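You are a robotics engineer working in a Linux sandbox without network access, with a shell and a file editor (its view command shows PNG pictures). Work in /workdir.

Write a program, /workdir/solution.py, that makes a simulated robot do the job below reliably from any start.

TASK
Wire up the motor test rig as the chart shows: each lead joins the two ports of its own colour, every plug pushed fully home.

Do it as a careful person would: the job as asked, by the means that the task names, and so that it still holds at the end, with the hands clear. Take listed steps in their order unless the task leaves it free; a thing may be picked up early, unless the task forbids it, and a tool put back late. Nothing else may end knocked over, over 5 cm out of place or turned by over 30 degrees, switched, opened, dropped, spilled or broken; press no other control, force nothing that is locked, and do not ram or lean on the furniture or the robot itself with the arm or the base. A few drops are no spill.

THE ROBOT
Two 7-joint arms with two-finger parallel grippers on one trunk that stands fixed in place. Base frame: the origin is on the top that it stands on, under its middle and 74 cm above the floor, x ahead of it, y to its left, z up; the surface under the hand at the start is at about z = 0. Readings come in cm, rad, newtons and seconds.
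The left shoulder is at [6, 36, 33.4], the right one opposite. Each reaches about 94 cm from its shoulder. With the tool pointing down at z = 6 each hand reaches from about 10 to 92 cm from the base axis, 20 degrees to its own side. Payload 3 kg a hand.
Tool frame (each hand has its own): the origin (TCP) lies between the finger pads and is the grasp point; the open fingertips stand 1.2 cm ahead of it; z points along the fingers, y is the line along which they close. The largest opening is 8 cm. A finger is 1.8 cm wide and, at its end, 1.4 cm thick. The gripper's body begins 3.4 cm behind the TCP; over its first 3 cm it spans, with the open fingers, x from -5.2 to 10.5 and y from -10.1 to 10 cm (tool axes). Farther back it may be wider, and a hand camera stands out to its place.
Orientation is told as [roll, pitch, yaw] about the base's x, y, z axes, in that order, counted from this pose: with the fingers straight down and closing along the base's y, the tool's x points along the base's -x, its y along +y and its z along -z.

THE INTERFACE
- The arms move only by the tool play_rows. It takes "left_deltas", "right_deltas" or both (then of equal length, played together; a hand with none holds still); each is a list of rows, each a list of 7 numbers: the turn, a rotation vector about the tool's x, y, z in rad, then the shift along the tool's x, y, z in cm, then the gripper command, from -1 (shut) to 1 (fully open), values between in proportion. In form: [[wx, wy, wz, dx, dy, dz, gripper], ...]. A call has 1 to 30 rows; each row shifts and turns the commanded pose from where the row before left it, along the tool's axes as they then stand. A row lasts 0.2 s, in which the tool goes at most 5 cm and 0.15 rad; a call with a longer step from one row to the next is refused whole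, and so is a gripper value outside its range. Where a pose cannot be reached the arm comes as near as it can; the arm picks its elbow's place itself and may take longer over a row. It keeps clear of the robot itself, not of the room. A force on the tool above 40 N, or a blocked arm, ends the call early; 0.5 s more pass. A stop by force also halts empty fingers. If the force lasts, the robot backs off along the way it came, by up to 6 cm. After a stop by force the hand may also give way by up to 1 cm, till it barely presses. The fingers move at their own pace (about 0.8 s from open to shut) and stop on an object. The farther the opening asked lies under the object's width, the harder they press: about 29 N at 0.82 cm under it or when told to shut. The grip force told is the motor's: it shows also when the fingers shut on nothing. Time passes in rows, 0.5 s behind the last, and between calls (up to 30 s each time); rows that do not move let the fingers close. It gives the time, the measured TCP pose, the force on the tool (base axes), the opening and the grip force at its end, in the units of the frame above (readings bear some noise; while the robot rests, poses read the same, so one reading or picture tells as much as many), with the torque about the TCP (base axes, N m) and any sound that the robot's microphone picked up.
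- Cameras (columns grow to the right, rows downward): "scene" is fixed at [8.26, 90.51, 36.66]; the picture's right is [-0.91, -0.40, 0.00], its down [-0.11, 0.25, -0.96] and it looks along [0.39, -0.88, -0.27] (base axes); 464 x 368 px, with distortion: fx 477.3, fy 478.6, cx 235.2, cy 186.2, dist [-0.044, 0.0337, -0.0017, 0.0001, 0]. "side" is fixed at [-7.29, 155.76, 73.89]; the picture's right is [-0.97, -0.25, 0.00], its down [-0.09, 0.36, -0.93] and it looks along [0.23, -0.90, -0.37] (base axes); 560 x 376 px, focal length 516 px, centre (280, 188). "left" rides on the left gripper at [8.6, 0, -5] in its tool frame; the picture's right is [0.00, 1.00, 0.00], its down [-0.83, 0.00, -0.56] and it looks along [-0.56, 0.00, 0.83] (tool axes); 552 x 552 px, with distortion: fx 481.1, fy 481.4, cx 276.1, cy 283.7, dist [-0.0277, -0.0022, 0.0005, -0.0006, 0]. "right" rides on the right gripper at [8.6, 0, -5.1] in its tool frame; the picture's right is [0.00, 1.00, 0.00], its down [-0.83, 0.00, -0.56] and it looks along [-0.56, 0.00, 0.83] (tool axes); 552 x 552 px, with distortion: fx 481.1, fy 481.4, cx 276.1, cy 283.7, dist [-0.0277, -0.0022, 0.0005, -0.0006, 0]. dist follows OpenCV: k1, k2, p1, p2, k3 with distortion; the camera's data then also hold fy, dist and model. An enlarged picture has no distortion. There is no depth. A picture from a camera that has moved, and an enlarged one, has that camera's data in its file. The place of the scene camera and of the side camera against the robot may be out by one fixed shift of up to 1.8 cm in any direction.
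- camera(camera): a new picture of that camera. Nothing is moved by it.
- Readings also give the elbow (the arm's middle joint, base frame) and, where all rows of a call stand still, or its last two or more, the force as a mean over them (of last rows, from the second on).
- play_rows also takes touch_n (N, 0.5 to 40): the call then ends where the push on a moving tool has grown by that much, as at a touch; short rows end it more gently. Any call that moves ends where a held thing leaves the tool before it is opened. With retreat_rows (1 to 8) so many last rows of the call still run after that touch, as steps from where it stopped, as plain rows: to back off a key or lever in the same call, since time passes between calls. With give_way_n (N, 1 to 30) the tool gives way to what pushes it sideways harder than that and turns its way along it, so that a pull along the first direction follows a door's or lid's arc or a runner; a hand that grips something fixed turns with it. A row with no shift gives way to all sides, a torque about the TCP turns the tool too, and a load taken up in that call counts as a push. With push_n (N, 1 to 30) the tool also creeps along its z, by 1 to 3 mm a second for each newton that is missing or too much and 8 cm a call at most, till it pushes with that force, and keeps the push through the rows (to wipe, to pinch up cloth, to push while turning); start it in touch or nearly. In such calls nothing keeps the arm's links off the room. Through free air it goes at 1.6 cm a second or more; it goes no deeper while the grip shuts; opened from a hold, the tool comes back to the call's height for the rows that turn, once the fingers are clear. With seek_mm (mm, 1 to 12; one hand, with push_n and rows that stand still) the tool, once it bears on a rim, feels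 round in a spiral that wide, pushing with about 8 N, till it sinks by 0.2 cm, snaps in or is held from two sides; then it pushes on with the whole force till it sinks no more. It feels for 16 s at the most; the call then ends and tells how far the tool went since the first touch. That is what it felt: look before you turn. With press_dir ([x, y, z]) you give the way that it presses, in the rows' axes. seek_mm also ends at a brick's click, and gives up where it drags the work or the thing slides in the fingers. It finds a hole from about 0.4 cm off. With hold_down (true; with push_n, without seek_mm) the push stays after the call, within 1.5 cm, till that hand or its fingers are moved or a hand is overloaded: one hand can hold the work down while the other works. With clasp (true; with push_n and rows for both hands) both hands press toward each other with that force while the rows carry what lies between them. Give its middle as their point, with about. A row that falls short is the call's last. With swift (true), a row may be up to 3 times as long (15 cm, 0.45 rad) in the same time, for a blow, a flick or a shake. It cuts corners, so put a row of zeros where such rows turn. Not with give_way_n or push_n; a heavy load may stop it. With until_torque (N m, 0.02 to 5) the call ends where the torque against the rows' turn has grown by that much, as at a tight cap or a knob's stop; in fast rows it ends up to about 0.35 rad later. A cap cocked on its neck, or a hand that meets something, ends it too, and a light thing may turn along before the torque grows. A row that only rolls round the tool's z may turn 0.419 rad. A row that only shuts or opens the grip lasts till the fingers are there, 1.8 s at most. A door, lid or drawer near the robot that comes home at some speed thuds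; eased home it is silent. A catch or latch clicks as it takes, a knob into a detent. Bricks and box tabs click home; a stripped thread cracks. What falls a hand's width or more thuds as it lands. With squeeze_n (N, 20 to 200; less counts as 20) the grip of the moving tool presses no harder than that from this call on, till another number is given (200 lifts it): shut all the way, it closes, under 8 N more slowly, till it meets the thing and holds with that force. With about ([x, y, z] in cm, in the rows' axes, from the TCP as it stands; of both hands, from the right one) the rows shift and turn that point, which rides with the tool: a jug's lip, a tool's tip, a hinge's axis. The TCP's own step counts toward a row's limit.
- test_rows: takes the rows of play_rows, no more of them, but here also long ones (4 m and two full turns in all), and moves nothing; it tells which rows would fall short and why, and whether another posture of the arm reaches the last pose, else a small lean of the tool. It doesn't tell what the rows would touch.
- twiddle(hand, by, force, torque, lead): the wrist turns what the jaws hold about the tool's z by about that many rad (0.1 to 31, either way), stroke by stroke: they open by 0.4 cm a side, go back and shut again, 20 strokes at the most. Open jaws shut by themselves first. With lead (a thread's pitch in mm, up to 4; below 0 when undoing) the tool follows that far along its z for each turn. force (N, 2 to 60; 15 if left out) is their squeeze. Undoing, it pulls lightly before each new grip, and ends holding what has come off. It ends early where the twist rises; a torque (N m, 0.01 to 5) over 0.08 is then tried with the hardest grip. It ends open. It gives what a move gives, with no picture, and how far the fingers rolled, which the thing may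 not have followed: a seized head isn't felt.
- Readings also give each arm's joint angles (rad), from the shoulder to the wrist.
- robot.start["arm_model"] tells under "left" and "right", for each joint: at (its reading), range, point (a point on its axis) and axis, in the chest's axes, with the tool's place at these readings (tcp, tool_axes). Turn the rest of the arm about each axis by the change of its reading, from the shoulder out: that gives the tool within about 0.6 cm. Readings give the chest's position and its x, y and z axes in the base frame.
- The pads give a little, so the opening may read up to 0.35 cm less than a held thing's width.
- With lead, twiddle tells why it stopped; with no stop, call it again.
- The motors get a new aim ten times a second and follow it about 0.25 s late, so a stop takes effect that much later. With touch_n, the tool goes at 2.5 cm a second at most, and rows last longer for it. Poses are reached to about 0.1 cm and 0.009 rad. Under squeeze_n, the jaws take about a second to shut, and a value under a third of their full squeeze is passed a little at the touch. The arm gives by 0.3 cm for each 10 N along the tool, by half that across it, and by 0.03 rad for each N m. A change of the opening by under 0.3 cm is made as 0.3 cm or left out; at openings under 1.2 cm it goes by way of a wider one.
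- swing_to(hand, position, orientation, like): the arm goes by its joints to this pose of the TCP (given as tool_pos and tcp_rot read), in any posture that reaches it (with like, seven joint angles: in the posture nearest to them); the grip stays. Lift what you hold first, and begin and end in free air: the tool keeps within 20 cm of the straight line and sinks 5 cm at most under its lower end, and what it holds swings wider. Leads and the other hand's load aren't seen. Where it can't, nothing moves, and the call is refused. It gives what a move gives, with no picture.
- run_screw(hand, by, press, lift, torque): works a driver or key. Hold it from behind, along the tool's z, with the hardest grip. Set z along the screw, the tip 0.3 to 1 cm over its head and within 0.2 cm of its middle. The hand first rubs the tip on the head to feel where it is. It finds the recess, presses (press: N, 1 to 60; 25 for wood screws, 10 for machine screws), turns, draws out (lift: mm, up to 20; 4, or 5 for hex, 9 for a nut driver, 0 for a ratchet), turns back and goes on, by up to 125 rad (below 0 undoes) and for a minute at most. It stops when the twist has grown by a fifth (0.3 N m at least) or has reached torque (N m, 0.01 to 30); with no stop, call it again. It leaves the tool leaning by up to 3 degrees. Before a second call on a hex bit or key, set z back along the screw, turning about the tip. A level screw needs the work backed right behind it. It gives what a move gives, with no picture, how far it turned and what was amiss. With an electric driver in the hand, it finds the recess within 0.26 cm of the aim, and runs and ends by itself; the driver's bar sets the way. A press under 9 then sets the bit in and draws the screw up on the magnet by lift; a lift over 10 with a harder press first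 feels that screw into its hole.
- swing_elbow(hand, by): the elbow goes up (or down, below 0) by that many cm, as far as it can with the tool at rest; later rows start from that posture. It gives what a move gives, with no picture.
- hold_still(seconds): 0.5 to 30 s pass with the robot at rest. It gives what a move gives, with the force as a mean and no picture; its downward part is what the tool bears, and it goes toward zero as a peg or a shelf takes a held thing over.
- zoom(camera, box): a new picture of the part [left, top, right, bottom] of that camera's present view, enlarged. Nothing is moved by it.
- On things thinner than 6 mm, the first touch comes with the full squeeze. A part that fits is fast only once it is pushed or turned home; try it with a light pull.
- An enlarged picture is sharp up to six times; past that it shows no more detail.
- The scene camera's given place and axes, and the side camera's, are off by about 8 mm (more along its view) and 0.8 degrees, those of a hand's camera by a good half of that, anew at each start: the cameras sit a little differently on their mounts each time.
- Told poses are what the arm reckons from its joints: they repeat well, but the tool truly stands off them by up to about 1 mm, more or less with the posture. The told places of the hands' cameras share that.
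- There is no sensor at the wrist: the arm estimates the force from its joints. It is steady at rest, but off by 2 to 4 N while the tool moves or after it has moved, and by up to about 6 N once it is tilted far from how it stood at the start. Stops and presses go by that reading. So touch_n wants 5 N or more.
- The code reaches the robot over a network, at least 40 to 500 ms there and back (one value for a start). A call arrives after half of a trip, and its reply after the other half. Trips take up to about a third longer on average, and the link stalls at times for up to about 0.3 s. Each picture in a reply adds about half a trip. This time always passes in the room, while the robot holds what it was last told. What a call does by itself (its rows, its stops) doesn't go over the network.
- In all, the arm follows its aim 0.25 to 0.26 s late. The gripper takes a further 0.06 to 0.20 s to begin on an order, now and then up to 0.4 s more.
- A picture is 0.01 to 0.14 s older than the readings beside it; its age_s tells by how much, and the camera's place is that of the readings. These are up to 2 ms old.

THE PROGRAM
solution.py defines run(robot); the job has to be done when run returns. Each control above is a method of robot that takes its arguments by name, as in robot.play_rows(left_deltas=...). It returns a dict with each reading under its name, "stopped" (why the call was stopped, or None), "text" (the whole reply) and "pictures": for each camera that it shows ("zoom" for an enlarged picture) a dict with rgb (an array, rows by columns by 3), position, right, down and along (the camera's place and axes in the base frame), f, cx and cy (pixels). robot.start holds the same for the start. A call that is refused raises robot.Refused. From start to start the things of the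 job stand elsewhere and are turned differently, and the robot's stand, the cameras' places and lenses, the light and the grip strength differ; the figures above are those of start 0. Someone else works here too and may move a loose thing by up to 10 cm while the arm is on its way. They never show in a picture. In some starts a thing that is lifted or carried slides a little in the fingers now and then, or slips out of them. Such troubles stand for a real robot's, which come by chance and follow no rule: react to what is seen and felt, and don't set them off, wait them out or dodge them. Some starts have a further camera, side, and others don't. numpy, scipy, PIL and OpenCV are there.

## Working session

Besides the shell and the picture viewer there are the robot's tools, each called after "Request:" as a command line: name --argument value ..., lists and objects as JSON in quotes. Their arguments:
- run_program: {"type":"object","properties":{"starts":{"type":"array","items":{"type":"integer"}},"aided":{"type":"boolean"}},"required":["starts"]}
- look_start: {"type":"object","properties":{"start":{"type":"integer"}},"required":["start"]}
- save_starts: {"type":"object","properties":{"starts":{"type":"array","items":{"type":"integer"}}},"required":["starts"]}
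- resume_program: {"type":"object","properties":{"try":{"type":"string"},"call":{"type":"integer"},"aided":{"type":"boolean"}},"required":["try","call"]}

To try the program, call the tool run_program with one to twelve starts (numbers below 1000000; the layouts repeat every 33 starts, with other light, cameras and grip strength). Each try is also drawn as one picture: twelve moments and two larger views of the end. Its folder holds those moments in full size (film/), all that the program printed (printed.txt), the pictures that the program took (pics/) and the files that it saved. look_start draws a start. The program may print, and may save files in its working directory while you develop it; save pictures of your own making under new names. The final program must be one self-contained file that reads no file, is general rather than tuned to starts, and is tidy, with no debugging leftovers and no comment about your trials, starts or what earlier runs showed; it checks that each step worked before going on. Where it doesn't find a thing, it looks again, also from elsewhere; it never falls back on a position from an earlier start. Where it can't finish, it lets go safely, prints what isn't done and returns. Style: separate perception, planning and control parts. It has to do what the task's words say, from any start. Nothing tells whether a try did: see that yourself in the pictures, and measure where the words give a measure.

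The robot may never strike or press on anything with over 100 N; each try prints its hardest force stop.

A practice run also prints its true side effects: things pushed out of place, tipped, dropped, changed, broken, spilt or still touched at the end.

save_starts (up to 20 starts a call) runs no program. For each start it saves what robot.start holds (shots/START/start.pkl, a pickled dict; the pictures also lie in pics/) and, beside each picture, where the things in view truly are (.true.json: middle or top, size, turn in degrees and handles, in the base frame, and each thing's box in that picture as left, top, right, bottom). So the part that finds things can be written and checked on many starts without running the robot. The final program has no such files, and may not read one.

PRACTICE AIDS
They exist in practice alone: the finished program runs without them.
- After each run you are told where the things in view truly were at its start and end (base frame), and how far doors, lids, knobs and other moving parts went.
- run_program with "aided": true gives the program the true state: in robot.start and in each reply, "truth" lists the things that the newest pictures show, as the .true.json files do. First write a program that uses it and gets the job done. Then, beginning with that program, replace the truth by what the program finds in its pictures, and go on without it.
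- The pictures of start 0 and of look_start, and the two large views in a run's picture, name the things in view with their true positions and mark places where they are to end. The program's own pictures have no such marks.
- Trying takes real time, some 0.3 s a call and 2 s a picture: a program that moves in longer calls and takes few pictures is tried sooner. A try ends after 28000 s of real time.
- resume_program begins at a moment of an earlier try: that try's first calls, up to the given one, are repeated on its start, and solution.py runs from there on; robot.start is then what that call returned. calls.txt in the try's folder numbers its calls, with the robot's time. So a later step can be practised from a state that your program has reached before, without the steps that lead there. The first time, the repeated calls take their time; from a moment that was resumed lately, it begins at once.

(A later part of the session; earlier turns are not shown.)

```bash
cd /workdir && sed -n 1,290p src/g_plans.py
```

```text
CAMERA = make_pose((8.6, 0, -5), np.column_stack([(0, 1, 0), unit((-0.83, 0, -0.56)), unit((-0.56, 0, 0.83))]))
STRAIGHT_DOWN = 34 * DEG        # the tool's pitch at which its camera looks straight down
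HOVER = 5.0
ELBOW_ROOM = 35.0               # an upright tool cannot come nearer to its own shoulder
PICK_OPENING, PINCH_OPENING, TAKE_OPENING, RELEASE_OPENING = 2.0, 3.2, 4.0, 1.7
NECK_OPENING, SHOULDER_GAP = 0.7, 0.25       # fingers at this opening come to rest so far behind a plug's body
ROLLS = np.arange(-180, 180, 15) * DEG
GRIP_DEPTHS = (1.3, 0.72, 0.4)
TWIST_STEP = 7 * DEG
FRONT_GRIP = 0.7                # how much of a plug's body lies between the pads that pick it up

# How far out from the port and how high over its seat the hand goes to lay the free plug down.
LAYING_WAY = ((21, 18), (17, 14), (9, 8), (0, HOVER))
BEARINGS = np.array([flat(angle) for angle in np.arange(0, 360, 10) * DEG])

# An errand brings a plug to a port. Either the lead's other plug is home at the anchor, or layings has
# the cost of laying it down at each bearing from the port. curls has the cost of each bearing for the cable.
Errand = namedtuple("Errand", "shape port anchor_port anchor layings curls")
Pick = namedtuple("Pick", "cost hand way pose hover")
Insertion = namedtuple("Insertion", "cost roll pose hover")
Meeting = namedtuple("Meeting", "cost giving roll hover curl outlet")


def cheapest(costs, count):
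    """The indices of the lowest finite costs."""
    order = np.argsort(costs)[:count]
    return order[np.isfinite(costs[order])]


def viewing_pose(target, distance, yaw, pitch):
    pose = tool_pose((0, 0, 0), yaw, pitch)
    camera = pose @ CAMERA
    return shifted(pose, target - distance * camera[:3, 2] - camera[:3, 3])


def rest_pose(side):
    return tool_pose((37, side * 37, 44), -side * 90 * DEG)


def slanted_poses(side, random, count=50000):
    """Random turns of a tool that points down and toward the other arm."""
    angles = random.uniform((0, 110 * DEG, -np.pi), (np.pi, 165 * DEG, np.pi), (count, 3)) * (-side, 1, 1)
    poses = np.tile(np.eye(4), (count, 1, 1))
    poses[:, :3, :3] = Rotation.from_euler("ZYZ", angles).as_matrix()
    return poses


def inline_hold(shape, depth):
    """A plug that points along the fingers, which reach so deep over its body."""
    return make_pose((0, 0, FINGERTIP + shape.shoulder - depth))


def hand_links(hold, grip):
    """For each roll, where the taker is in the giver's frame as a plug passes from the hold to the grip,
    and the least gap between the hands as the one comes and the other goes."""
    links = hold @ np.array([turn("z", roll) for roll in ROLLS]) @ inverse(grip)
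    giver, taker = hand_balls(PICK_OPENING), hand_balls(TAKE_OPENING)
    stages = [backed(links, back) for back in (0, 2, 4)] + [shifted(links, back * UP) for back in (1.5, 3, HOVER)]
    return links, np.min([ball_gap(giver[None, :, :3], giver[:, 3], apply(stage, taker[:, :3]), taker[:, 3], False)
                          for stage in stages], 0)


def bearing_of(directions):
    """The index of the bearing that is nearest to each direction."""
    return (directions @ BEARINGS.T).argmax(-1)


def turning_cost(anchor):
    """The cost of each rad that an arm turns with a lead in its hand."""
    return 0.2 if anchor is None else 0.6


def laying_costs(layings, curl):
    """The cost of each bearing for the free plug if the cable tends to this side."""
    return layings + 4 * np.arccos(np.clip(BEARINGS @ unit(curl * (1, 1, 0)), -1, 1)) ** 2


class SlotSearch:
    """Where to try next for a slot that should take a blade at the mouth's pose, but may lie a little off."""

    def __init__(self, mouth):
        self.mouth = mouth
        steps = np.arange(-0.48, 0.49, 0.04)
        self.offsets = np.array(list(itertools.product(steps, steps, np.arange(-15, 16, 3) * DEG)))
        self.chances = (1 + ((self.offsets / (0.12, 0.12, 4 * DEG)) ** 2).sum(1) / 5) ** -4

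    def best(self):
        x, y, twist = self.offsets[self.chances.argmax()]
        return self.mouth @ make_pose((x, y, 0)) @ turn("z", twist)

    def rule_out(self, plug):
        for pose in (plug, self.best()):
            tried = inverse(self.mouth) @ pose
            misses = (self.offsets - (*tried[:2, 3], np.arctan2(tried[1, 0], tried[0, 0]))) / (0.09, 0.08, 7 * DEG)
            self.chances *= 1 - (0.9 if pose is plug else 0.3) * np.exp(-(misses ** 2).sum(1) ** 2)


class Planner(Router):
    """Chooses grasps, meetings of the hands, and ways to the ports."""

    def __init__(self, start, room, floor):
        super().__init__(start, room)
        self.floor = floor
        self.mishaps = np.zeros((0, 3))
        self.laid = np.zeros((len(PORTS), len(BEARINGS)))       # the cost of laying a lead as it was laid before
        self.slants = {hand: slanted_poses(arm.side, self.random) for hand, arm in self.arms.items()}
        self.rests = {hand: arm.postures(rest_pose(arm.side)[None])[0][0] for hand, arm in self.arms.items()}

    def note_mishap(self, place):
        self.mishaps = np.vstack([self.mishaps, place])

    def note_laying(self, port, out):
        self.laid[port] += 3 * np.maximum(BEARINGS @ out, 0) ** 8

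    @contextlib.contextmanager
    def venture(self, place):
        """Note the place if what is done there fails."""
        try:
            yield
        except Trouble:
            self.note_mishap(place)
            raise

    def dislike(self, places):
        """The cost of trying again where a step has failed."""
        gaps = length((places[..., None, :] - self.mishaps)[..., :2])
        return 3 * np.maximum(1 - gaps / 4, 0).sum(-1)

    def approaches(self, hand, poses, opening, back=0.0, near=None, pull=0.15):
        """For each pose: the posture there, the posture drawn back from it, and their cost."""
        arm = self.arms[hand]
        joints, cost = arm.postures(poses, near, pull)
        hover, reached = arm.follow(joints, backed(poses, back))
        room = np.minimum(self.room_clearance(hand, joints, opening, False), self.room_clearance(hand, hover, opening))
        cost = cost + arm.strain(hover) + 0.3 * np.maximum(2 - room, 0)
        return joints, hover, np.where(reached & (room > 0.3), cost, np.inf)

    def clear_of_partner(self, hand, joints, opening, partner=None):
        partner = self.rests[other(hand)] if partner is None else partner
        return self.arm_clearance(hand, joints, opening, partner[None], 8) > 2.5

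    def follows(self, hand, joints, poses):
        """The postures in which the arm passes through the poses, as far as it freely can."""
        arm, postures = self.arms[hand], [joints]
        for pose in poses:
            joints, reached = arm.follow(postures[-1][None], pose)
            if not reached[0] or arm.margins(joints).min() < min(0.2, arm.margins(postures[0]).min() - 0.02):
                break
            postures.append(joints[0])
        postures = np.array(postures)
        free = (self.room_clearance(hand, postures, 1, False) > 0.3) & self.clear_of_partner(hand, postures, 1)
        return postures[1:][np.cumprod(free[1:]) > 0]

    def lift(self, hand, joints, pose, load, toward=np.zeros(3)):
        """Where to lift a plug to from the pose: the share of the wanted way that the arm can go,
        the tool's pose there, and its posture."""
        end = apply(pose @ load.hold, (0, 0, -load.shape.end))
        if load.anchor is None:
            way = toward + max(Load.HANG + 0.5 - end[2], 0) * UP
        else:
            way = 3 * unit(load.anchor - end) * (1, 1, 0) + max(9 - end[2], 0) * UP
        best, first = (0, pose, joints), shifted(pose, min(way[2], 3) * UP)
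        for aside in [np.zeros(3)] + [r * length(way) * flat(a * DEG) for r in (0.2, 0.4) for a in range(0, 360, 45)]:
            poses = [first, *straight(first, shifted(pose, way + aside), 2.5)]
            postures = self.follows(hand, joints, poses)
            share = len(postures) / len(poses) - 0.01 * length(aside)
            if share > best[0]:
                best = (share, poses[len(postures) - 1], postures[-1])
            if len(postures) == len(poses):
                break
        return best

    def withdrawal(self, hand, joints, pose, outlet):
        """The opening and the poses with which fingers that have just left a plug get clear of all cables.

        A cable may lie on the top of a pad, so they open wide and step back from the outlet before they rise."""
        for opening, aside in itertools.product((5.5, 3.5, RELEASE_OPENING), (3, 1.5, 0)):
            corner = pose @ make_pose((-outlet * aside, 0, 0))
            way = chained([pose, corner, backed(corner, 9)], 1.1)
            reach = len(self.follows(hand, joints, way))
            if reach > len(way) - 4 and self.finger_clearance(way, opening).min() > 0.1:
                break
        return opening, way[:max(reach, 4)]

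    def retreat(self, hand, state):
        """The tool's pose a few cm back or up from where it is, where the arm has the most room."""
        (joints, opening), partner = state[hand], state[other(hand)]
        arm = self.arms[hand]
        pose = arm.poses(joints[None])[0]
        poses = np.array([shifted(backed(pose, back), up * UP) for back, up in ((4, 0), (3, 3), (0, 4), (0, 0))])
        postures, reached = arm.follow(np.tile(joints, (len(poses), 1)), poses)
        room = np.minimum(self.room_clearance(hand, postures, opening),
                          self.arm_clearance(hand, postures, opening, partner[0][None], partner[1]))
        return poses[np.argmax(np.where(reached & (arm.margins(postures).min(1) > 0.05), room, -np.inf))]

    def finger_clearance(self, poses, opening):
        balls = finger_balls(opening)
        return (self.room.distance(apply(poses, balls[:, :3])) - balls[:, 3]).min(-1)

    # --- picking up --------------------------------------------------------------------------------

    def lowered(self, pose, opening, bite, play):
        """The tool over a thing at the pose's place, with the fingertips at least a bite past it and
        some play left to the room; or None."""
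        poses = np.array([backed(pose, FINGERTIP - past) for past in np.arange(0.6, bite, -0.04)])
        free = np.minimum(self.finger_clearance(poses, opening), self.finger_clearance(poses, 1.1)) > play
        return poses[free.argmax()] if free.any() else None

    def front_grasp(self, shape, plug, flip, lean, bank, play=0.1):
        """The tool's pose that has the pads on the plug's front end. It is square to the plug but for
        the lean, which is over 0 toward the cable, and banks about it to keep a finger over an edge."""
        pitch = -np.cos(flip) * (lean + np.arcsin(plug[2, 2]))
        place = apply(plug, (0, 0, -shape.pin - FRONT_GRIP / 2))
        pose = tilted(tool_pose(place, np.arctan2(plug[1, 2], plug[0, 2]) + flip, pitch), bank * plug[:3, 2])
        return self.lowered(pose @ make_pose((-np.cos(flip) * (PAD - FRONT_GRIP) / 2, 0, 0)), PICK_OPENING, -0.05, play)

    def clutter(self, tools, opening):
        """The cost of what lies under the open fingers: cables give way, but plugs do not."""
        strip = grid((-1, opening / 2 + 0.05), (1.01, opening / 2 + 1.5), 0.2, FINGERTIP).reshape(-1, 3)
        points = apply(tools, np.vstack([strip, strip * (1, -1, 1)]))
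        leads, plugs = (self.floor.sample(points, cover).mean(-1) for cover in self.floor.cover())
        return np.where(plugs < 0.15, 20 * leads + 80 * plugs, np.inf)

    def reachable(self, grasps, opening, back=HOVER):
        """Picks from (cost, way, pose) of grasps, the best first. Places of repeated failures are left out."""
        poses = np.array([pose for *_, pose in grasps]).reshape(-1, 4, 4)
        dislikes = self.dislike(poses[:, :3, 3])
        fit = (dislikes < 4.5) & (self.hand_clearance(self.room.distance, poses, opening) > 0)
        loops = np.maximum(-self.hand_clearance(self.room.loop_distance, poses, opening), 0)
        costs = np.where(fit, dislikes + self.clutter(poses, opening) + 0.4 * loops, np.inf)
        grasps = ranked((cost + more, way, pose) for (cost, way, pose), more in zip(grasps, costs))[:60]
        picks = []
        for hand in HANDS if grasps else ():
            joints, hover, strain = self.approaches(hand, np.array([pose for *_, pose in grasps]), opening, back)
            strain[~self.clear_of_partner(hand, joints, opening)] = np.inf
            picks += [Pick(cost + more, hand, way, pose, posture)
                      for (cost, way, pose), posture, more in zip(grasps, hover, strain)]
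        return ranked(picks)

    def picks(self, shape, plug):
        """The grasps by the plug's front end that leave room for the other hand, the best first."""
        grasps = []
        for flip, lean in itertools.product((0, np.pi), np.arange(-12, 19, 6) * DEG):
            options = []
            for bank in np.array((0, -8, 8, -16, 16)) * DEG:
                pose = self.front_grasp(shape, plug, flip, lean, bank)
                if pose is not None:
                    bite = FINGERTIP - apply(inverse(pose) @ plug, -(shape.pin + FRONT_GRIP / 2) * UP)[2]
                    options.append((12 * max(0.3 - bite, 0) + 3 * (abs(lean) + abs(bank)), (flip, lean, bank), pose))
            for cost, way, pose in ranked(options)[:2]:
                gaps = hand_links(inverse(pose) @ plug, inline_hold(shape, GRIP_DEPTHS[0]))[1]
                if gaps.max() > 0.7:
                    grasps.append((cost + np.mean(gaps < 0.8), way, pose))
        return self.reachable(grasps, PICK_OPENING)

    def on_lead(self, shape, plug):
        """(place, yaw) of spots anywhere on a loose lead, of which this may be a plug."""
        return [(place + self.room.floor_height(place) * UP, yaw) for place, yaw in self.floor.strands(shape.colour)
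                if plug is None or length(place - shape.centre(plug)) < 15]

    @staticmethod
    def at_plug(shape, plug):
        """(place, yaw) of spots on and just behind a plug."""
        return [(place, np.arctan2(plug[1, 2], plug[0, 2]))
                for place in shape.points(plug, *np.arange(shape.pin + 0.7, shape.end + 2, 0.7))]

    def pinches(self, spots):
        """The grasps of a lead at these spots, the best first. Jaws that come in askew turn it as they shut."""
        grasps = []
        for (place, yaw), flip, skew in itertools.product(spots, (0, np.pi), np.arange(-45, 46, 15) * DEG):
            for pitch in np.array((0, 20, -20)) * DEG:
                pose = self.lowered(tool_pose(place, yaw + flip + skew, pitch), PINCH_OPENING, 0.1, 0.02)
                if pose is not None and self.hand_clearance(self.room.distance, pose[None], PINCH_OPENING)[0] > 0:
                    cramped = max(8 - self.room.distance(place + 9 * UP), 0)
                    grasps.append((2 * abs(skew) + 4 * abs(pitch) + 0.2 * cramped, None, pose))
                    break
        return self.reachable(grasps, PINCH_OPENING, 3)

    def useful_picks(self, errand, plug, curl):
        """The grasps from which the plug can be brought to its port, the best first."""
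        picks, tried = [], set()
        takers = {hand: self.takers_grip(other(hand), errand) for hand in HANDS}
        for pick in self.picks(errand.shape, plug):
            if (pick.hand, pick.way[0]) not in tried and takers[pick.hand]:
                tried.add((pick.hand, pick.way[0]))
                load = Load(errand.shape, inverse(pick.pose) @ plug, errand.anchor, curl @ pick.pose[:3, :3])
                share, _, joints = self.lift(pick.hand, pick.hover, pick.pose, load)
                for meeting in self.meetings(pick.hand, joints, load, errand, *takers[pick.hand], tries=30)[:1]:
                    picks.append(pick._replace(cost=pick.cost + 6 * (1 - share) + meeting.cost))
        return ranked(picks)
```

```bash
cd /workdir && sed -n 290,540p src/g_plans.py
```

```text
        return ranked(picks)

    # --- plugging in -------------------------------------------------------------------------------

    def errand(self, shape, port, anchor_port):
        """The cable should keep off the open ports, and tend to where the lead's other plug is to be."""
        place, anchor = self.room.port(port), None if anchor_port is None else self.room.port(anchor_port)
        roots = np.array([place] if anchor is None else [place, (place + anchor) / 2])
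        cables = (roots[:, None, None] + np.arange(2, 8)[:, None, None] * BEARINGS).reshape(-1, len(BEARINGS), 3)
        curls = sum(np.maximum(1 - length((cables - self.room.port(index))[..., :2]).min(0) / 3, 0)
                    for index in range(len(PORTS)) if index != port and index not in self.room.seated)
        if anchor is not None:
            return Errand(shape, port, anchor_port, anchor, None, curls + np.maximum(BEARINGS @ unit(place - anchor), 0))
        layings = self.layings(shape, port)
        curls = curls + np.array([laying_costs(layings, curl).min() for curl in BEARINGS])
        return Errand(shape, port, None, None, layings, curls)

    def insertions(self, hand, errand, hold, rolls, near=None, curl=None, play=-0.15):
        """The ways to push a held plug home that leave the fingers so much play, the best first."""
        seat = seated_pose(self.room.rig, errand.port, errand.shape)
        poses = np.array([seat @ turn("z", roll) @ inverse(hold) for roll in rolls])
        fingers = self.finger_clearance(poses, RELEASE_OPENING)
        rolls, poses, fingers = (np.array(column)[fingers > play] for column in (rolls, poses, fingers))
        if not len(poses):
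            return []
        joints, hover, cost = self.approaches(hand, poses, RELEASE_OPENING, HOVER, near, turning_cost(errand.anchor))
        cost[~self.clear_of_partner(hand, joints, RELEASE_OPENING)] = np.inf
        cost += np.maximum(0.5 - fingers, 0) + 20 * np.maximum(0.1 - fingers, 0)
        if curl is not None:
            cost += errand.curls[bearing_of(poses[:, :3, :3] @ curl)] + self.winding(hand, near, hover, curl, errand)
        return ranked(map(Insertion, cost, rolls, poses, hover))

    def winding(self, hand, starts, goals, curls, errand):
        """The cost of winding a cable that leads to the anchor round the fingers, on each way between postures."""
        if errand.anchor is None:
            return 0.0
        ways = np.linspace(starts + 0 * goals, goals, 16)
        anchors = apply(inverse(self.arms[hand].poses(ways.reshape(-1, 7))), errand.anchor + 3 * UP)
        angles = np.angle((anchors @ (1, 1j, 0)).reshape(len(ways), -1) / (curls @ (1, 1j, 0)))
        return 1.5 * np.maximum(np.abs(np.unwrap(angles, axis=0)[-1]) - 100 * DEG, 0)

    def takers_grip(self, hand, errand):
        """The deepest grip that leaves the hand a fair choice of ways to bring the plug home, and those ways."""
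        options = []
        for shallowness, depth in enumerate(GRIP_DEPTHS):
            grip = inline_hold(errand.shape, depth)
            insertions = self.insertions(hand, errand, grip, ROLLS, play=0.2)
            if insertions:
                options.append((shallowness ** 2 - np.sqrt(len(insertions)), grip, insertions))
        return ranked(options)[0][1:] if options else None

    def entries(self, errand, load, tool, favoured):
        """Ways to bring a plug over its port, each as shifts from the tool's pose at the seat.

        They come straight down and, to push away a cable that may lie there, from the side by turns."""
        shape, mouth = errand.shape, self.room.port(errand.port) + 2 * UP
        last = (shape.pin + 0.4) * UP
        options = []
        for side in BEARINGS[::3]:
            for rise in (0, 0.6, 1.5):
                poses = np.array([shifted(tool, last + rise * UP + far * side) for far in np.arange(0.5, 3.6, 0.5)])
                plug = self.room.distance(shape.points(poses @ load.hold, 0, shape.pin + 0.3, shape.shoulder - 0.5))
                if ((plug > (0.35, 0.7, 0.7)).all()
                        and (self.hand_clearance(self.room.distance, poses, 2 * shape.radius) > 0.2).all()):
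                    cost = rise - 1.5 - side @ favoured - 0.4 * min(self.room.loop_distance(mouth + 3.5 * side), 2)
                    low = last + rise * UP
                    options.append((cost, side, [3.5 * side + HOVER * UP, 3.5 * side + low, low, last]))
                    break
        while True:
            yield [last]
            if options:
                (_, tried, shifts), *rest = ranked(options)
                options = [(cost + 3 * max(side @ tried, 0) ** 2, side, more) for cost, side, more in rest]
                yield shifts

    def twisting(self, hand, joints, tool, tip):
        """Small turns, in the tool's axes, that twist an upright plug to and fro as far as there is room."""
        pivot, reaches = make_pose(apply(tool, tip)), []
        for step in (TWIST_STEP, -TWIST_STEP):
            poses = np.array([pivot @ turn("z", count * step) @ inverse(pivot) @ tool for count in range(4)])
            room = self.hand_clearance(self.room.distance, poses, 1.1)
            poses = poses[np.cumprod(room > min(room[0] - 0.1, 0.1)) > 0]
            reaches.append(max(len(self.follows(hand, joints, poses[1:])), 1))
        return np.outer(np.repeat((1, -1, 1), (reaches[0], sum(reaches), reaches[1])), TWIST_STEP * tool[2, :3])

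    def standing_grasps(self, shape, port):
        """(cost, hand, grip, insertion) of the ways to take a plug in its port, the best first."""
        errand, options, cable = Errand(shape, port, *[None] * 4), [], self.room.seated.pop(port)
        for hand in HANDS:
            grip, insertions = self.takers_grip(hand, errand) or (None, ())
            options += [(way.cost + 4 * abs(way.pose[:3, 1] @ cable), hand, grip, way) for way in insertions]
        self.room.seated[port] = cable
        return ranked(options)

    # --- handing over ------------------------------------------------------------------------------

    def meetings(self, giver, joints, load, errand, grip, insertions, tries=80):
        """The ways to pass a plug on from the giver in this posture, the best first.

        The taker comes along the plug from behind, with the cable hanging out between its fingers."""
        taker, pull = other(giver), turning_cost(load.anchor)
        now = self.arms[giver].poses(joints[None])[0]
        cost, gives, takes, rolls, cables = self.meeting_poses(giver, load, grip, (now @ load.hold)[:3, 3])
        outlets = np.sign(np.sum(takes[:, :3, 0] * cables, 1))
        curls = ((gives[:, :3, :3] @ load.curl)[:, None] @ takes[:, :3, :3])[:, 0]
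        curls = unit(curls + 0.4 * outlets[:, None] * (1, 0, 0))
        onward = np.array([np.where(np.abs(np.sin(rolls - way.roll)) * load.shape.keyed < 0.01, way.cost, np.inf)
                           + errand.curls[bearing_of(curls @ way.pose[:3, :3].T)]
                           + pull * angle_between(takes, way.pose) for way in insertions])
        cost += (outlets > 0) * (4 if load.shape.keyed else 2)          # there the cable may hang before the camera
        guess = cost + onward.min(0) + pull * angle_between(gives, now)
        best = cheapest(guess, 20 * tries)
        for poses, opening in ((gives[best], PICK_OPENING), (takes[best], TAKE_OPENING)):
            room = self.hand_clearance(self.room.distance, poses, opening)
            loops = self.hand_clearance(self.room.loop_distance, poses, opening)
            for column in (cost, guess):
                column[best] += np.where(room > 0.5, 0.3 * np.maximum(2 - room, 0) + 0.25 * np.maximum(-loops, 0), np.inf)
        best = best[cheapest(guess[best] + self.random.uniform(0, 1, len(best)), tries)]
        if not len(best):
            return []
        ways = [insertions[i] for i in onward[:, best].argmin(0)]
        giving, _, giving_cost = self.approaches(giver, gives[best], PICK_OPENING, HOVER, joints, pull)
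        goals = np.array([way.hover for way in ways])
        taking, hover, taking_cost = self.approaches(taker, takes[best], TAKE_OPENING, HOVER, goals, pull)
        taking_cost += self.winding(taker, taking, goals, curls[best], errand)
        cost = cost[best] + giving_cost + taking_cost + [
            way.cost + errand.curls[bearing_of(way.pose[:3, :3] @ curl)] for way, curl in zip(ways, curls[best])]
        cost[self.arm_clearance(taker, taking, TAKE_OPENING, giving, PICK_OPENING, False) < 0.3] = np.inf
        return ranked(map(Meeting, cost, giving, rolls[best], hover, curls[best], outlets[best]))

    def meeting_poses(self, giver, load, grip, near):
        """Random meetings in which the hands form a V: their cost, the giver's and the taker's poses,
        the taker's roll about the plug, and which way the cable hangs."""
        side = self.arms[giver].side
        links, gaps = hand_links(load.hold, grip)
        choice = self.random.choice(np.flatnonzero(gaps >= min(gaps.max(), 0.8)), len(self.slants[giver]))
        gives = self.slants[giver]
        pointing = (gives[:, :3, :3] @ links[choice, :3, 2:3])[..., 0]
        fit = (pointing[:, 2] < -0.3) & (side * pointing[:, 1] > -0.1) & (gaps[choice] > 0.4)
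        gives, choice = gives[fit], choice[fit]
        plugs = gives @ load.hold
        cost, ends, cables = self.meeting_places(load, plugs[:, :3, 2], near)
        gives = shifted(gives, ends - apply(plugs, (0, 0, -load.shape.end)))
        takes = gives @ links[choice]
        askew = np.abs(np.sum(unit(np.cross(plugs[:, :3, 2], cables)) * takes[:, :3, 0], 1))
        cost += 2 * askew + side * (gives[:, 1, 2] - takes[:, 1, 2]) + 0.6 * np.maximum(2 - gaps[choice], 0)
        fit = np.isfinite(cost) & (askew < 0.6)
        return cost[fit], gives[fit], takes[fit], ROLLS[choice[fit]], cables[fit]

    def meeting_places(self, load, axes, near):
        """Random places for the ends of plugs that point along the axes: their cost, the places,
        and which way the cable hangs."""
        if load.anchor is None:
            ends = self.random.uniform((18, -28, Load.HANG), (42, 28, Load.HANG + 4), axes.shape)
            cables = np.tile(-UP, (len(axes), 1))
            cost = 0.4 * np.maximum(7 - self.room.rig_distance(ends * (1, 1, 0)), 0)
        else:
            ends = load.anchor + self.random.uniform((-14, -14, 6), (14, 14, 17), axes.shape)
            cables = unit(unit(load.anchor + 3 * UP - ends) - 0.5 * UP)
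            span = length(ends - 2 * axes - load.anchor - 5 * UP)
            cost = np.where(span < 14, 0.15 * np.abs(span - 11), np.inf)
        return cost + 0.08 * length(ends - near) + 1.5 * np.maximum(np.sum(axes * cables, 1) - 0.5, 0), ends, cables

    # --- laying the free end down ------------------------------------------------------------------

    def awkwardness(self, colour, places, yaws):
        """How hard a plug would be to take that lay at each place and pointed along its yaw."""
        heights = self.room.floor_height(places)
        tools = np.array([tool_pose(place + 1.5 * flat(yaw) + (height + 1.9) * UP, yaw)
                          for place, yaw, height in zip(places, yaws, heights)])
        rooms = [self.hand_clearance(self.room.distance, tools @ turn("z", flip), PICK_OPENING) for flip in (0, np.pi)]
        return (8 * (np.max(rooms, 0) < 0.3) + 1 * (np.min(rooms, 0) < 0.3) + 2 * heights + self.dislike(places)
                + 6 * self.floor.sample(places, self.floor.crowding(colour))
                + 0.5 * np.maximum(2 - self.room.loop_distance(places + 3 * UP), 0))

    def layings(self, shape, port):
        """For each bearing from the port, the cost of laying the lead's free plug down there.
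        The plug comes to rest some way off that bearing, so the neighbouring ones count too."""
        foot, yaws = self.room.port(port) * (1, 1, 0), np.arctan2(BEARINGS[:, 1], BEARINGS[:, 0])
        costs = np.mean([self.awkwardness(shape.colour, foot + far * BEARINGS, yaws) for far in (9, 11, 13, 15)], 0)
        weights = np.maximum(BEARINGS @ BEARINGS.T - np.cos(45 * DEG), 0)
        track = foot + np.arange(10, 25)[:, None, None] * BEARINGS
        costs = weights @ costs / weights.sum(1) + 2 * self.floor.sample(track, self.floor.crowding(shape.colour)).mean(0)
        return np.where(self.room.distance(track + 1.5 * UP).min(0) > 0.9, costs + self.laid[port], np.inf)

    def lay_downs(self, hand, errand, insertions, curl):
        """Ways to the port that draw the lead's free plug over a bare patch till it lies there, the best
        first. Each is its first posture, its poses, and the insertion that it leads to."""
        options = []
        for way in insertions:
            costs = laying_costs(errand.layings, way.pose[:3, :3] @ curl)
            options += [(way.cost + cost - costs.min(), out, way) for cost, out in zip(costs, BEARINGS)]
        for _, out, way in ranked(options)[:60]:
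            for lean in np.array((0, 20, 40)) * DEG:
                poses = [shifted(tilted(way.pose, np.cross(out, UP) * lean * far / 21), far * out + z * UP)
                         for far, z in LAYING_WAY]
                backward = chained(poses[::-1], 4)
                postures = self.follows(hand, way.hover, backward)
                if len(postures) == len(backward):
                    yield postures[-1], poses, way
                    break

    def bare_patches(self, colour, near):
        """Where a loose lead may be laid: the cost, the place of its held part, and the way it is drawn there."""
        places, yaws = grid((8, -36), (48, 37), 2, 0), np.arange(0, 360, 45) * DEG
        costs = np.mean([self.awkwardness(colour, places.reshape(-1, 3), np.full(places[..., 0].size, yaw))
                         for yaw in yaws[::2]], 0).reshape(places.shape[:2])
        costs = np.float32(costs + 0.3 * np.maximum(18 - places[..., 0], 0))
        patches = []
        for place, yaw in itertools.product(places[1:-1:2, 1:-1:2].reshape(-1, 3), yaws):
            strip = place + apply(turn("z", yaw), grid((-18, -4), (4.1, 4.1), 2, 0).reshape(-1, 3))
            cells = (strip - places[0, 0])[:, 1::-1] / 2
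            if (cells >= 0).all() and (cells <= np.array(costs.shape[::-1]) - 1).all():
                patches.append((lookup(costs, cells).mean() + 0.06 * length(place - near), place, flat(yaw)))
        return ranked(patches)

    def patches_around(self, load, near):
        """The same for a plug whose lead is plugged in at its other end."""
        outs = np.tile(BEARINGS, (4, 1))
        places = load.anchor * (1, 1, 0) + np.repeat((10, 12, 14, 16), len(BEARINGS))[:, None] * outs
        yaws = np.arctan2(outs[:, 1], outs[:, 0])
        costs = np.mean([self.awkwardness(load.shape.colour, places + off, yaws) for off in ring(2.5, 6)], 0)
        free = np.min([self.room.distance(places + far * outs + 1.5 * UP) for far in (-2, 0, 2)], 0) > 0.9
        return ranked(zip(np.where(free, costs + 0.15 * length(places - near), np.inf), places, outs))

    def set_downs(self, hand, joints, load):
        """Ways to put a held lead on the table, the best first: each its first posture and its poses."""
        near = self.arms[hand].poses(joints[None])[0, :3, 3] * (1, 1, 0)
        if load.anchor is None:
            patches, run, drop = self.bare_patches(load.shape.colour, near), 16, Load.HANG
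        else:
            patches, run, drop = self.patches_around(load, near), 2, 6
        shoulder = self.arms[hand].points[0] * (1, 1, 0)
        patches = [(cost + 0.5 * max(ELBOW_ROOM - min(length(place - np.outer((0, run), out) - shoulder)), 0), place, out)
                   for cost, place, out in patches]
        for _, place, out in ranked(patches)[:40]:
            height = self.room.floor_height(place) + max(FINGERTIP, load.hold[2, 3]) + 0.5
            poses = np.array([tool_pose(height * UP, yaw) for yaw in np.arange(0, 360, 30) * DEG])
            poses = shifted(poses, place - load.shape.centre(poses @ load.hold) * (1, 1, 0))
            low, _, cost = self.approaches(hand, poses, 6, HOVER, joints, turning_cost(load.anchor))
            cost -= 2 * (poses @ load.hold)[:, :3, 2] @ out
            for _, posture, pose in ranked(zip(cost, low, poses))[:3]:
                way = [shifted(pose, drop * UP - run * out), shifted(pose, 2 * UP - out), pose]
                backward = chained(way[::-1], 4)
                postures = self.follows(hand, posture, backward)
                if len(postures) == len(backward):
                    yield postures[-1], way
                    break
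```

```bash
cd /workdir && cat src/f_room.py src/e_arm.py
```

```text
class Room:
    """What stands around the hands. Distances have each thing's safety margin taken off."""

    def __init__(self):
        self.rig = None
        self.chart = None
        self.seated = {}        # the ports that hold a plug: the direction in which its cable leaves
        self.pairs = []         # the pairs of ports that a lead is to join

    def chart_distance(self, points):
        if self.chart is None:
            x, side, z = points[..., 0] - 45, -np.inf, points[..., 2]
        else:
            x, y, z = np.moveaxis(apply(inverse(self.chart), points), -1, 0)
            side = np.abs(y) - CHART_WIDTH / 2
        face = z * np.sin(CHART_LEAN) - x * np.cos(CHART_LEAN)
        outside = np.stack(np.broadcast_arrays(face, side, z - CHART_HEIGHT), -1)
        return length(np.maximum(outside, 0)) + np.minimum(outside.max(-1), 0) - 1.0

    def rig_distance(self, points):
        if self.rig is None:
            return points[..., 2] - 6
        local = apply(inverse(self.rig), points)
        distances = [box_distance(local, *box) for box in [RIG_PLATE] + RIG_PARTS]
        distances += [box_distance(local, port, port + 3.0 * UP) - 0.6 for port in PORT_PLACES[list(self.seated)]]
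        return np.min(distances, 0)

    def port(self, index):
        return apply(self.rig, PORT_PLACES[index])

    def loop_distance(self, points):
        """The distance from where the plugged leads may stand; they yield, but are best kept away from."""
        distances = [np.full(points.shape[:-1], 99.0)]
        for ports in (ports for ports in self.pairs if set(ports) <= set(self.seated)):
            corners = np.array([self.port(port) + far * self.seated[port] for port in ports for far in (0, 6)])
            distances.append(box_distance(points, corners.min(0), corners.max(0) + 5 * UP) - 2)
        return np.min(distances, 0)

    @staticmethod
    def fixed_distance(points):
        """The table, the robot's stand and the bounds of the work space."""
        x, y, z = np.moveaxis(points, -1, 0)
        mirrored = np.stack([x, np.abs(y), z], -1)
        return np.min([z, y + 53, 74 - x,
                       box_distance(points, (-20, -2, 0), (2, 2, 12)) - 3.8,
                       box_distance(points, (-30, 0, 0), (-3, 0, 100)) - 5.5,
                       box_distance(mirrored, (-5, 36, 0), (6, 36, 8)) - 10.5,
                       box_distance(mirrored, (6, 36, 0), (6, 36, 30)) - 10.1,
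                       length(mirrored - (6, 36, 33)) - 14.0,
                       box_distance(points, (14, 41, 0), (80, 80, 3.5)),
                       box_distance(points, (14, 52, 0), (80, 80, 14)),
                       box_distance(points, (47, 41, 0), (80, 80, 27))], 0)

    def distance(self, points):
        return np.min([self.fixed_distance(points), self.chart_distance(points), self.rig_distance(points)], 0)

    def floor_height(self, points):
        """The height of the table or of the rig's plate under the points."""
        return RIG_PLATE[1][2] * (box_distance(apply(inverse(self.rig), points) * (1, 1, 0), *RIG_PLATE) < 0.02)

    def in_sight(self, points, eye):
        """Whether nothing stands on the points or between them and the eye."""
        rays = unit(eye - points)
        return np.min([self.distance(points + d * rays) for d in np.arange(0, 5, 0.7)], 0) > -0.1


class Load:
    """A plug in a hand. Its lead either hangs free or ends in a port, the anchor."""

    HANG = 25.0
    TETHER = CABLE_LENGTH - 4.5

    def __init__(self, shape, hold, anchor=None, curl=np.zeros(3), outlet=0):
        self.shape, self.hold, self.anchor = shape, hold, anchor
        self.curl = curl        # the side to which the cable tends, in the tool's axes
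        self.outlet = outlet    # the sign of the tool's x where the cable comes out from between the fingers

    def leeway(self, room, poses):
        """How far the hand may still go before the plug strikes, the cable pulls, or its free end catches."""
        tip, end = np.moveaxis(self.shape.points(poses @ self.hold, 0, self.shape.end), 1, 0)
        rows = [room.distance(tip) - 2, room.loop_distance(tip)]
        if self.anchor is not None:
            return rows + [self.TETHER - length(end - self.anchor - 3.3 * UP)]
        foot = end - 21 * UP
        return rows + [end[:, 2] - self.HANG,
                       np.min([room.rig_distance(foot), room.loop_distance(foot), room.chart_distance(foot)], 0) - 3]


class Router:
    """Checks postures against the room and the other arm, and finds ways between them."""

    ROOMY = 1.5

    def __init__(self, start, room):
        self.arms = {hand: Arm(start, hand) for hand in HANDS}
        self.room = room
        self.random = np.random.default_rng(0)

    def room_clearance(self, hand, joints, opening, fingers=True):
        centres, radii = self.arms[hand].balls(joints, opening)
        return (self.room.distance(centres) - radii)[:, 0 if fingers else FINGER_BALLS:-1].min(1)

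    @staticmethod
    def hand_clearance(distance, poses, opening):
        balls = hand_balls(opening)
        return (distance(apply(poses, balls[:, :3])) - balls[:, 3]).min(-1)

    def arm_clearance(self, hand, joints, opening, partner_joints, partner_opening, fingers=True):
        return ball_gap(*self.arms[hand].balls(joints, opening),
                        *self.arms[other(hand)].balls(partner_joints, partner_opening), fingers)

    def route(self, hand, state, goal, load=None):
        """Postures on a free way from the arm's state to the goal posture, or None.

        state gives each hand's (joints, opening)."""
        arm = self.arms[hand]
        (start, opening), (partner, partner_opening) = state[hand], state[other(hand)]

        def measures(joints):
            poses, points, _ = arm.frames(joints)
            return np.array([self.room_clearance(hand, joints, opening) - self.ROOMY,
                             self.arm_clearance(hand, joints, opening, partner[None], partner_opening) - 2.5,
                             10 * (arm.margins(joints).min(1) - 0.12),
                             points[:, 3, 1] * arm.side - 12,
                             self.hand_clearance(self.room.loop_distance, poses, opening),
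                             *(load.leeway(self.room, poses) if load else ())])

        floor = np.minimum(measures(np.array([start, goal])).min(1) - 0.15, 0)

        def faults(joints, spare=0.0):
            return length(np.maximum(floor[:, None] + spare - measures(joints), 0).T)

        ways = [joint_line(start, goal)]
        while faults(ways[-1][::4]).any() or faults(ways[-1]).any():
            if len(ways) == 40:
                ways.sort(key=lambda way: faults(way[::3]).sum())
                eased = (way for trial in ways[:4] if (way := self.eased(trial, faults)) is not None)
                return next((self.corners(arm, way, faults) for way in eased), None)
            ways.append(self.trial_way(arm, start, goal, min(len(ways) / 20, 1.0)))
        return self.corners(arm, ways[-1], faults)

    @staticmethod
    def eased(way, faults):
        """The way bent, step by step, till it has no faults; or None."""
        share = np.linspace(0, 1, len(way))
        spare = np.tile(1.2 * np.sqrt(share * (1 - share)), 8)
        for round_ in range(30):
            probes = way + 0.01 * np.eye(8, 7, -1)[:, None]
            levels = faults(probes.reshape(-1, 7), spare).reshape(8, -1)
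            slopes = (levels[1:] - levels[0]).T / 0.01
            moves = -slopes * (levels[0] / ((slopes ** 2).sum(1) + 9))[:, None]
            blend = np.exp(-((share[:, None] - share) / (0.1 + 0.1 * (round_ % 2))) ** 2) * (levels[0] + 0.01)
            moves = blend @ moves / blend.sum(1, keepdims=True) * np.minimum(8 * share * (1 - share), 1)[:, None]
            way = way + moves / max(1, np.abs(moves).max() / 0.15)
            way[1:-1] = (way[:-2] + 6 * way[1:-1] + way[2:]) / 8
            run = np.r_[0, np.cumsum(length(np.diff(way, axis=0)))]
            way = np.column_stack([np.interp(share * run[-1], run, joint) for joint in way.T])
            if not faults(way).any():
                return way
        return None

    def trial_way(self, arm, start, goal, spread):
        """A way on which the tool keeps to a straight line but for a random bulge."""
        joints = joint_line(start, goal)
        share = np.linspace(0, 1, len(joints))[:, None]
        bulge = np.sin(np.pi * share) ** self.random.uniform(0.6, 1)
        ends = arm.poses(np.array([start, goal]))[:, :3, 3]
        detour = self.random.normal((-3, 3 * arm.side, 5), 7) * spread * self.random.uniform()
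        places = ends[0] + share * (ends[1] - ends[0]) + bulge * detour
        inner = (joints + bulge * self.random.normal(0, 0.5 * spread, 7))[1:-1]
        for _ in range(4):
            goals = arm.poses(inner)
            goals[:, :3, 3] = places[1:-1]
            inner = arm.step(inner, goals, turning=0.15)[0]
        return np.vstack([start, inner, goal])

    @staticmethod
    def corners(arm, way, faults):
        """As few postures of the way as keep each swing between them short and free."""
        corners, at = [], 0
        while at < len(way) - 1:
            to = len(way) - 1
            while to > at + 1:
                if np.abs(way[to] - way[at]).max() < 1.3:
                    line = joint_line(way[at], way[to])
                    heights = arm.poses(line)[:, 2, 3]
                    if heights.min() > min(heights[0], heights[-1]) - 3 and not faults(line).any():
                        break
                to = at + max(1, (to - at) * 4 // 5)
            corners.append(way[to])
            at = to
        return corners


def joint_line(start, goal):
    return np.linspace(start, goal, int(np.clip(np.abs(goal - start).max() / 0.04, 12, 70)))


# =============================================================================
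# Planning: the arms, the room, and ways through it
# =============================================================================

def finger_balls(opening):
    """The fingers as balls (x, y, z, radius) in the tool frame."""
    y = opening / 2
    return np.array([ball for s in (-1, 1) for ball in (
        *[(x, s * (y + d), 0.85, 0.36) for x in (-0.56, 0.56) for d in (0.35, 1.05)],
        (0, s * (y + 0.8), -0.3, 0.95), (0, s * (y + 1.3), -2.2, 1.3))])


FINGER_BALLS = len(finger_balls(0))
PALM_BALLS = np.array([*[(x, y, -4.2, 0.8) for x in (-1.25, 1.25) for y in np.linspace(-9.4, 9.4, 11)],
                       *[(0, y, -7.2, 3.1) for y in np.linspace(-7.2, 7.2, 7)],
                       *[(x, y, -9.0, 1.0) for x in (-1.6, 1.6) for y in (-9.3, 9.3)],
                       *[(-4.4, y, z, 0.85) for y in (-1.2, 1.2) for z in (-6.3, -8.5)],
                       (9.0, 0, -5.7, 1.8), (7.0, 0, -7.6, 0.8), (5.5, 0, -9.0, 0.8),
                       (0, 6.5, -13.5, 2.8), (0, 0, -13.0, 4.8), (0, 0, -18.0, 5.0), (0, 0, -23.5, 5.5)])


def hand_balls(opening):
    return np.vstack([finger_balls(opening), PALM_BALLS])


def ball_gap(centres, radii, other_centres, other_radii, fingers=True):
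    """The least gap between the balls of two hands or arms, with or without that between their fingers."""
    squares = ((centres ** 2).sum(-1)[:, :, None] + (other_centres ** 2).sum(-1)[:, None]
               - 2 * centres @ other_centres.swapaxes(1, 2))
    gaps = np.sqrt(np.maximum(squares, 0)) - radii[:, None] - other_radii
    if not fingers:
        gaps[:, :FINGER_BALLS, :FINGER_BALLS] = np.inf
    return gaps.min((1, 2))


class Arm:
    """Kinematics of one arm, for many postures at once."""

    def __init__(self, start, hand):
        model = start["arm_model"][hand]
        chest = make_pose(start["chest position"], np.array(start["chest axes"]).T)
        self.side = 1 if hand == "left" else -1
        self.at = np.array(model["at"])
        self.points = apply(chest, model["point"])
        self.axes = unit(np.array(model["axis"]) @ chest[:3, :3].T)
        self.tool = chest @ make_pose(model["tcp"], Rotation.from_matrix(np.array(model["tool_axes"]).T).as_matrix())
        self.low, self.high = np.array(model["range"]).T
        self.skew = np.array([np.cross(np.eye(3), axis) for axis in self.axes])

    def frames(self, joints):
        """The tool's poses, and a point on each joint's axis with that axis."""
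        change = (joints - self.at)[..., None, None]
        turns = np.eye(3) + np.sin(change) * self.skew + (1 - np.cos(change)) * (self.skew @ self.skew)
        axes, shift = np.tile(np.eye(3), (len(joints), 1, 1)), np.zeros((len(joints), 3))
        points, lines = [], []
        for i in range(7):
            points.append(axes @ self.points[i] + shift)
            lines.append(axes @ self.axes[i])
            axes = axes @ turns[:, i]
            shift = points[-1] - axes @ self.points[i]
        poses = np.tile(np.eye(4), (len(joints), 1, 1))
        poses[:, :3, :3], poses[:, :3, 3] = axes @ self.tool[:3, :3], axes @ self.tool[:3, 3] + shift
        return poses, np.stack(points, 1), np.stack(lines, 1)

    def poses(self, joints):
        return self.frames(joints)[0]

    def margins(self, joints):
        return np.minimum(joints - self.low, self.high - joints)

    def step(self, joints, goals, ease=0.0, damping=1e-4, turning=1.0):
        """One least-squares step toward the goals; ease moves the elbow toward a restful posture."""
        poses, points, lines = self.frames(joints)
        jacobian = np.concatenate([np.cross(lines, poses[:, None, :3, 3] - points) / 100, turning * lines], 2)
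        spin = Rotation.from_matrix(goals[..., :3, :3] @ poses[:, :3, :3].transpose(0, 2, 1)).as_rotvec()
        error = np.concatenate([(goals[..., :3, 3] - poses[:, :3, 3]) / 100, turning * spin], 1)
        wish = np.maximum(0.55 - (joints - self.low), 0) - np.maximum(0.55 - (self.high - joints), 0)
        wish[:, 2] -= 0.12 * joints[:, 2]
        elbow = points[:, 3]
        outward = self.side * np.cross(lines[:, :3], elbow[:, None] - points[:, :3])[..., 1]
        wish[:, :3] += 0.003 * outward * (np.clip(self.side * elbow[:, 1:2], 20, 36) - self.side * elbow[:, 1:2])
        wish *= ease
        need = error - (wish[:, None] @ jacobian)[:, 0]
        gram = jacobian.transpose(0, 2, 1) @ jacobian + damping * np.eye(6)
        move = wish + (jacobian @ np.linalg.solve(gram, need[..., None]))[..., 0]
        return joints + move / np.maximum(1, np.abs(move).max(1, keepdims=True) / 0.6), length(error)

    def follow(self, joints, goals):
        """The postures that the arm takes by itself on a short way to the goals."""
        for _ in range(4):
            joints, error = self.step(joints, goals)
        return joints, error < 3e-3

    def strain(self, joints):
        """How awkward postures are; infinite where they will not do."""
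        margins = self.margins(joints)
        elbow = self.frames(joints)[1][:, 3]
        cost = (np.maximum(1 - margins / 0.5, 0) ** 2).sum(1) + 0.2 * joints[:, 2] ** 2
        fit = (margins > [0.2, 0.2, 0.2, 0.07, 0.25, 0.27, 0.27]).all(1)
        return np.where(fit & (elbow[:, 2] > 42) & (np.abs(elbow[:, 1] * self.side - 26) < 13), cost, np.inf)

    def postures(self, goals, near=None, pull=0.15):
        """The best posture for each goal, and its cost: its strain, and pull for each rad away from near."""
        seeds = np.array([[0.5, 0.2, 0, 2.3, a, 0.8, b] for a in (-1.6, 0, 1.6) for b in (-2.8, -0.8, 1.2)])
        joints, targets = np.tile(seeds, (len(goals), 1)), np.repeat(goals, len(seeds), 0)
        for i in range(26):
            joints, error = self.step(joints, targets, ease=0.7 * (i < 22), damping=2e-3 if i < 18 else 1e-4)
            joints = np.clip(joints, self.low, self.high)
        cost = np.where(error < 2e-3, self.strain(joints), np.inf).reshape(len(goals), -1)
        joints = joints.reshape(len(goals), -1, 7)
        if near is not None:
            cost = cost + pull * length(joints - near[..., None, :])
        return joints[np.arange(len(goals)), cost.argmin(1)], cost.min(1)

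    def balls(self, joints, opening):
        """Centres and radii of balls that fill the arm, the hand first."""
        poses, points, lines = self.frames(joints)
        hand = hand_balls(opening)
        shoulder, upper, elbow, wrist = (points[:, i] for i in (0, 2, 3, 4))
        along, across = -self.side * lines[:, 4], lines[:, 5]
        links = [(wrist, 5.5), (wrist + 8 * across, 5.5), (wrist - 9 * along + 8 * across, 4.0),
                 (wrist - 17 * along + 6 * across, 4.5), (wrist - 25 * along + across, 6.0),
                 (wrist - 33 * along, 6.5), (elbow - 5 * lines[:, 3], 6.5), (elbow + 5 * lines[:, 3], 6.5),
                 (0.25 * shoulder + 0.75 * upper, 7.0)]
        centres = np.concatenate([apply(poses, hand[:, :3]), np.stack([c for c, _ in links], 1)], 1)
        return centres, np.r_[hand[:, 3], [r for _, r in links]]
```

```bash
cd /workdir && cat dev/st.py dev/why.py | head -90; cat dev/x_t1.py; ls runs 2>/dev/null | tail -3; ls -d */ 
```

```text
exec(open('/workdir/dev/env.py').read())
def load_state(x,i):
    S=pickle.load(open(rundir(x)+'/states.pkl','rb'))[i]; room=Room(); room.__dict__.update(pickle.loads(S['room'])); F=Floor(); F.seen=np.float32(S['seen']); F.shares={k:np.float32(v) for k,v in S['shares'].items()}
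    P=Planner(start(int(rundir(x).split('start')[-1])%33),room,F); P.mishaps=S['mishaps']; return S,P,PlugShape(S['colour'])
if __name__=='__main__' and sys.argv[0].endswith('st.py'):
  for x in sys.argv[1:]:
    for i in range(len(pickle.load(open(rundir(x)+'/states.pkl','rb')))):
        S,P,sh=load_state(x,i); plug=S['plug']; t=time.process_time()
        picks=P.picks(sh,plug); e=P.errand(sh,S['port'],S['anchor_port']); u=P.useful_picks(e,plug,S['curl'])
        G=[P.front_grasp(sh,plug,f,0,0) for f in (0,np.pi)]
        print(x,i,sh.colour,S['anchor_port'],sh.centre(plug),'dir',round(np.arctan2(plug[1,2],plug[0,2])/DEG),'slope',round(np.arcsin(plug[2,2])/DEG),'clear',[g is not None and round(P.hand_clearance(P.room.distance,g[None],2)[0],1) for g in G],'picks',len(picks),'useful',[(p.hand[0],np.round(np.array(p.way)/DEG).tolist(),round(p.cost,1)) for p in u[:2]],f'{time.process_time()-t:.0f}s')
exec(open('/workdir/dev/st.py').read().split('if __name__')[0])
ims=[]
for a in sys.argv[1:]:
    x,i=a.split(':'); S,P,sh=load_state(x,int(i)); plug=S['plug']; G=[]
    r=P.reachable; P.reachable=lambda g,o,*k:(G.extend(g),r(g,o,*k))[1]; picks=P.picks(sh,plug)
    T=np.array([g[2] for g in G]).reshape(-1,4,4); n=len(T); s=f'{a} {sh.colour} grasps {n} picks {len(picks)}'
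    if n:
        ok=P.dislike(T[:,:3,3])<4.5; s+=f' liked {ok.sum()}'; c=P.hand_clearance(P.room.distance,T,2)>0; s+=f' clear {c.sum()}'; k=np.isfinite(P.clutter(T,2)); s+=f' tidy {k.sum()}'
        for h in HANDS:
            q,cost=P.arms[h].postures(T); j,_,st=P.approaches(h,T,2,HOVER); s+=f' | {h} ik {np.isfinite(cost).sum()} appr {(np.isfinite(st)&c).sum()}'
    print(s)
    c=sh.centre(plug); pts=grid(c-8,c+8,.05,0); L,Q=P.floor.cover(); im=np.dstack([P.floor.sample(pts,m) for m in (Q,L,P.floor.shares[sh.colour])])*255
    for p in sh.points(plug,0,sh.pin,sh.shoulder): cv2.circle(im,((p-c+8)[1::-1]*20).astype(int).tolist(),4,(255,0,0),-1)
    ims.append(im[::-1,::-1])
save(ims,4)
def run(robot):
    def body(job):
        job.ROUNDS=2; job.ATTEMPTS=4; job.wire_up()
    dev_run(robot,body)
    _print(len(Dev.job.room.seated),'cpu',round(time.process_time()),' / '.join(Dev.msgs)[:700],[h for h in getattr(Dev,'heights',[]) if abs(h[1])>.12])
073_start4
073_start6
073_start9
dev/
pics/
runs/
shots/
src/
start0/
```

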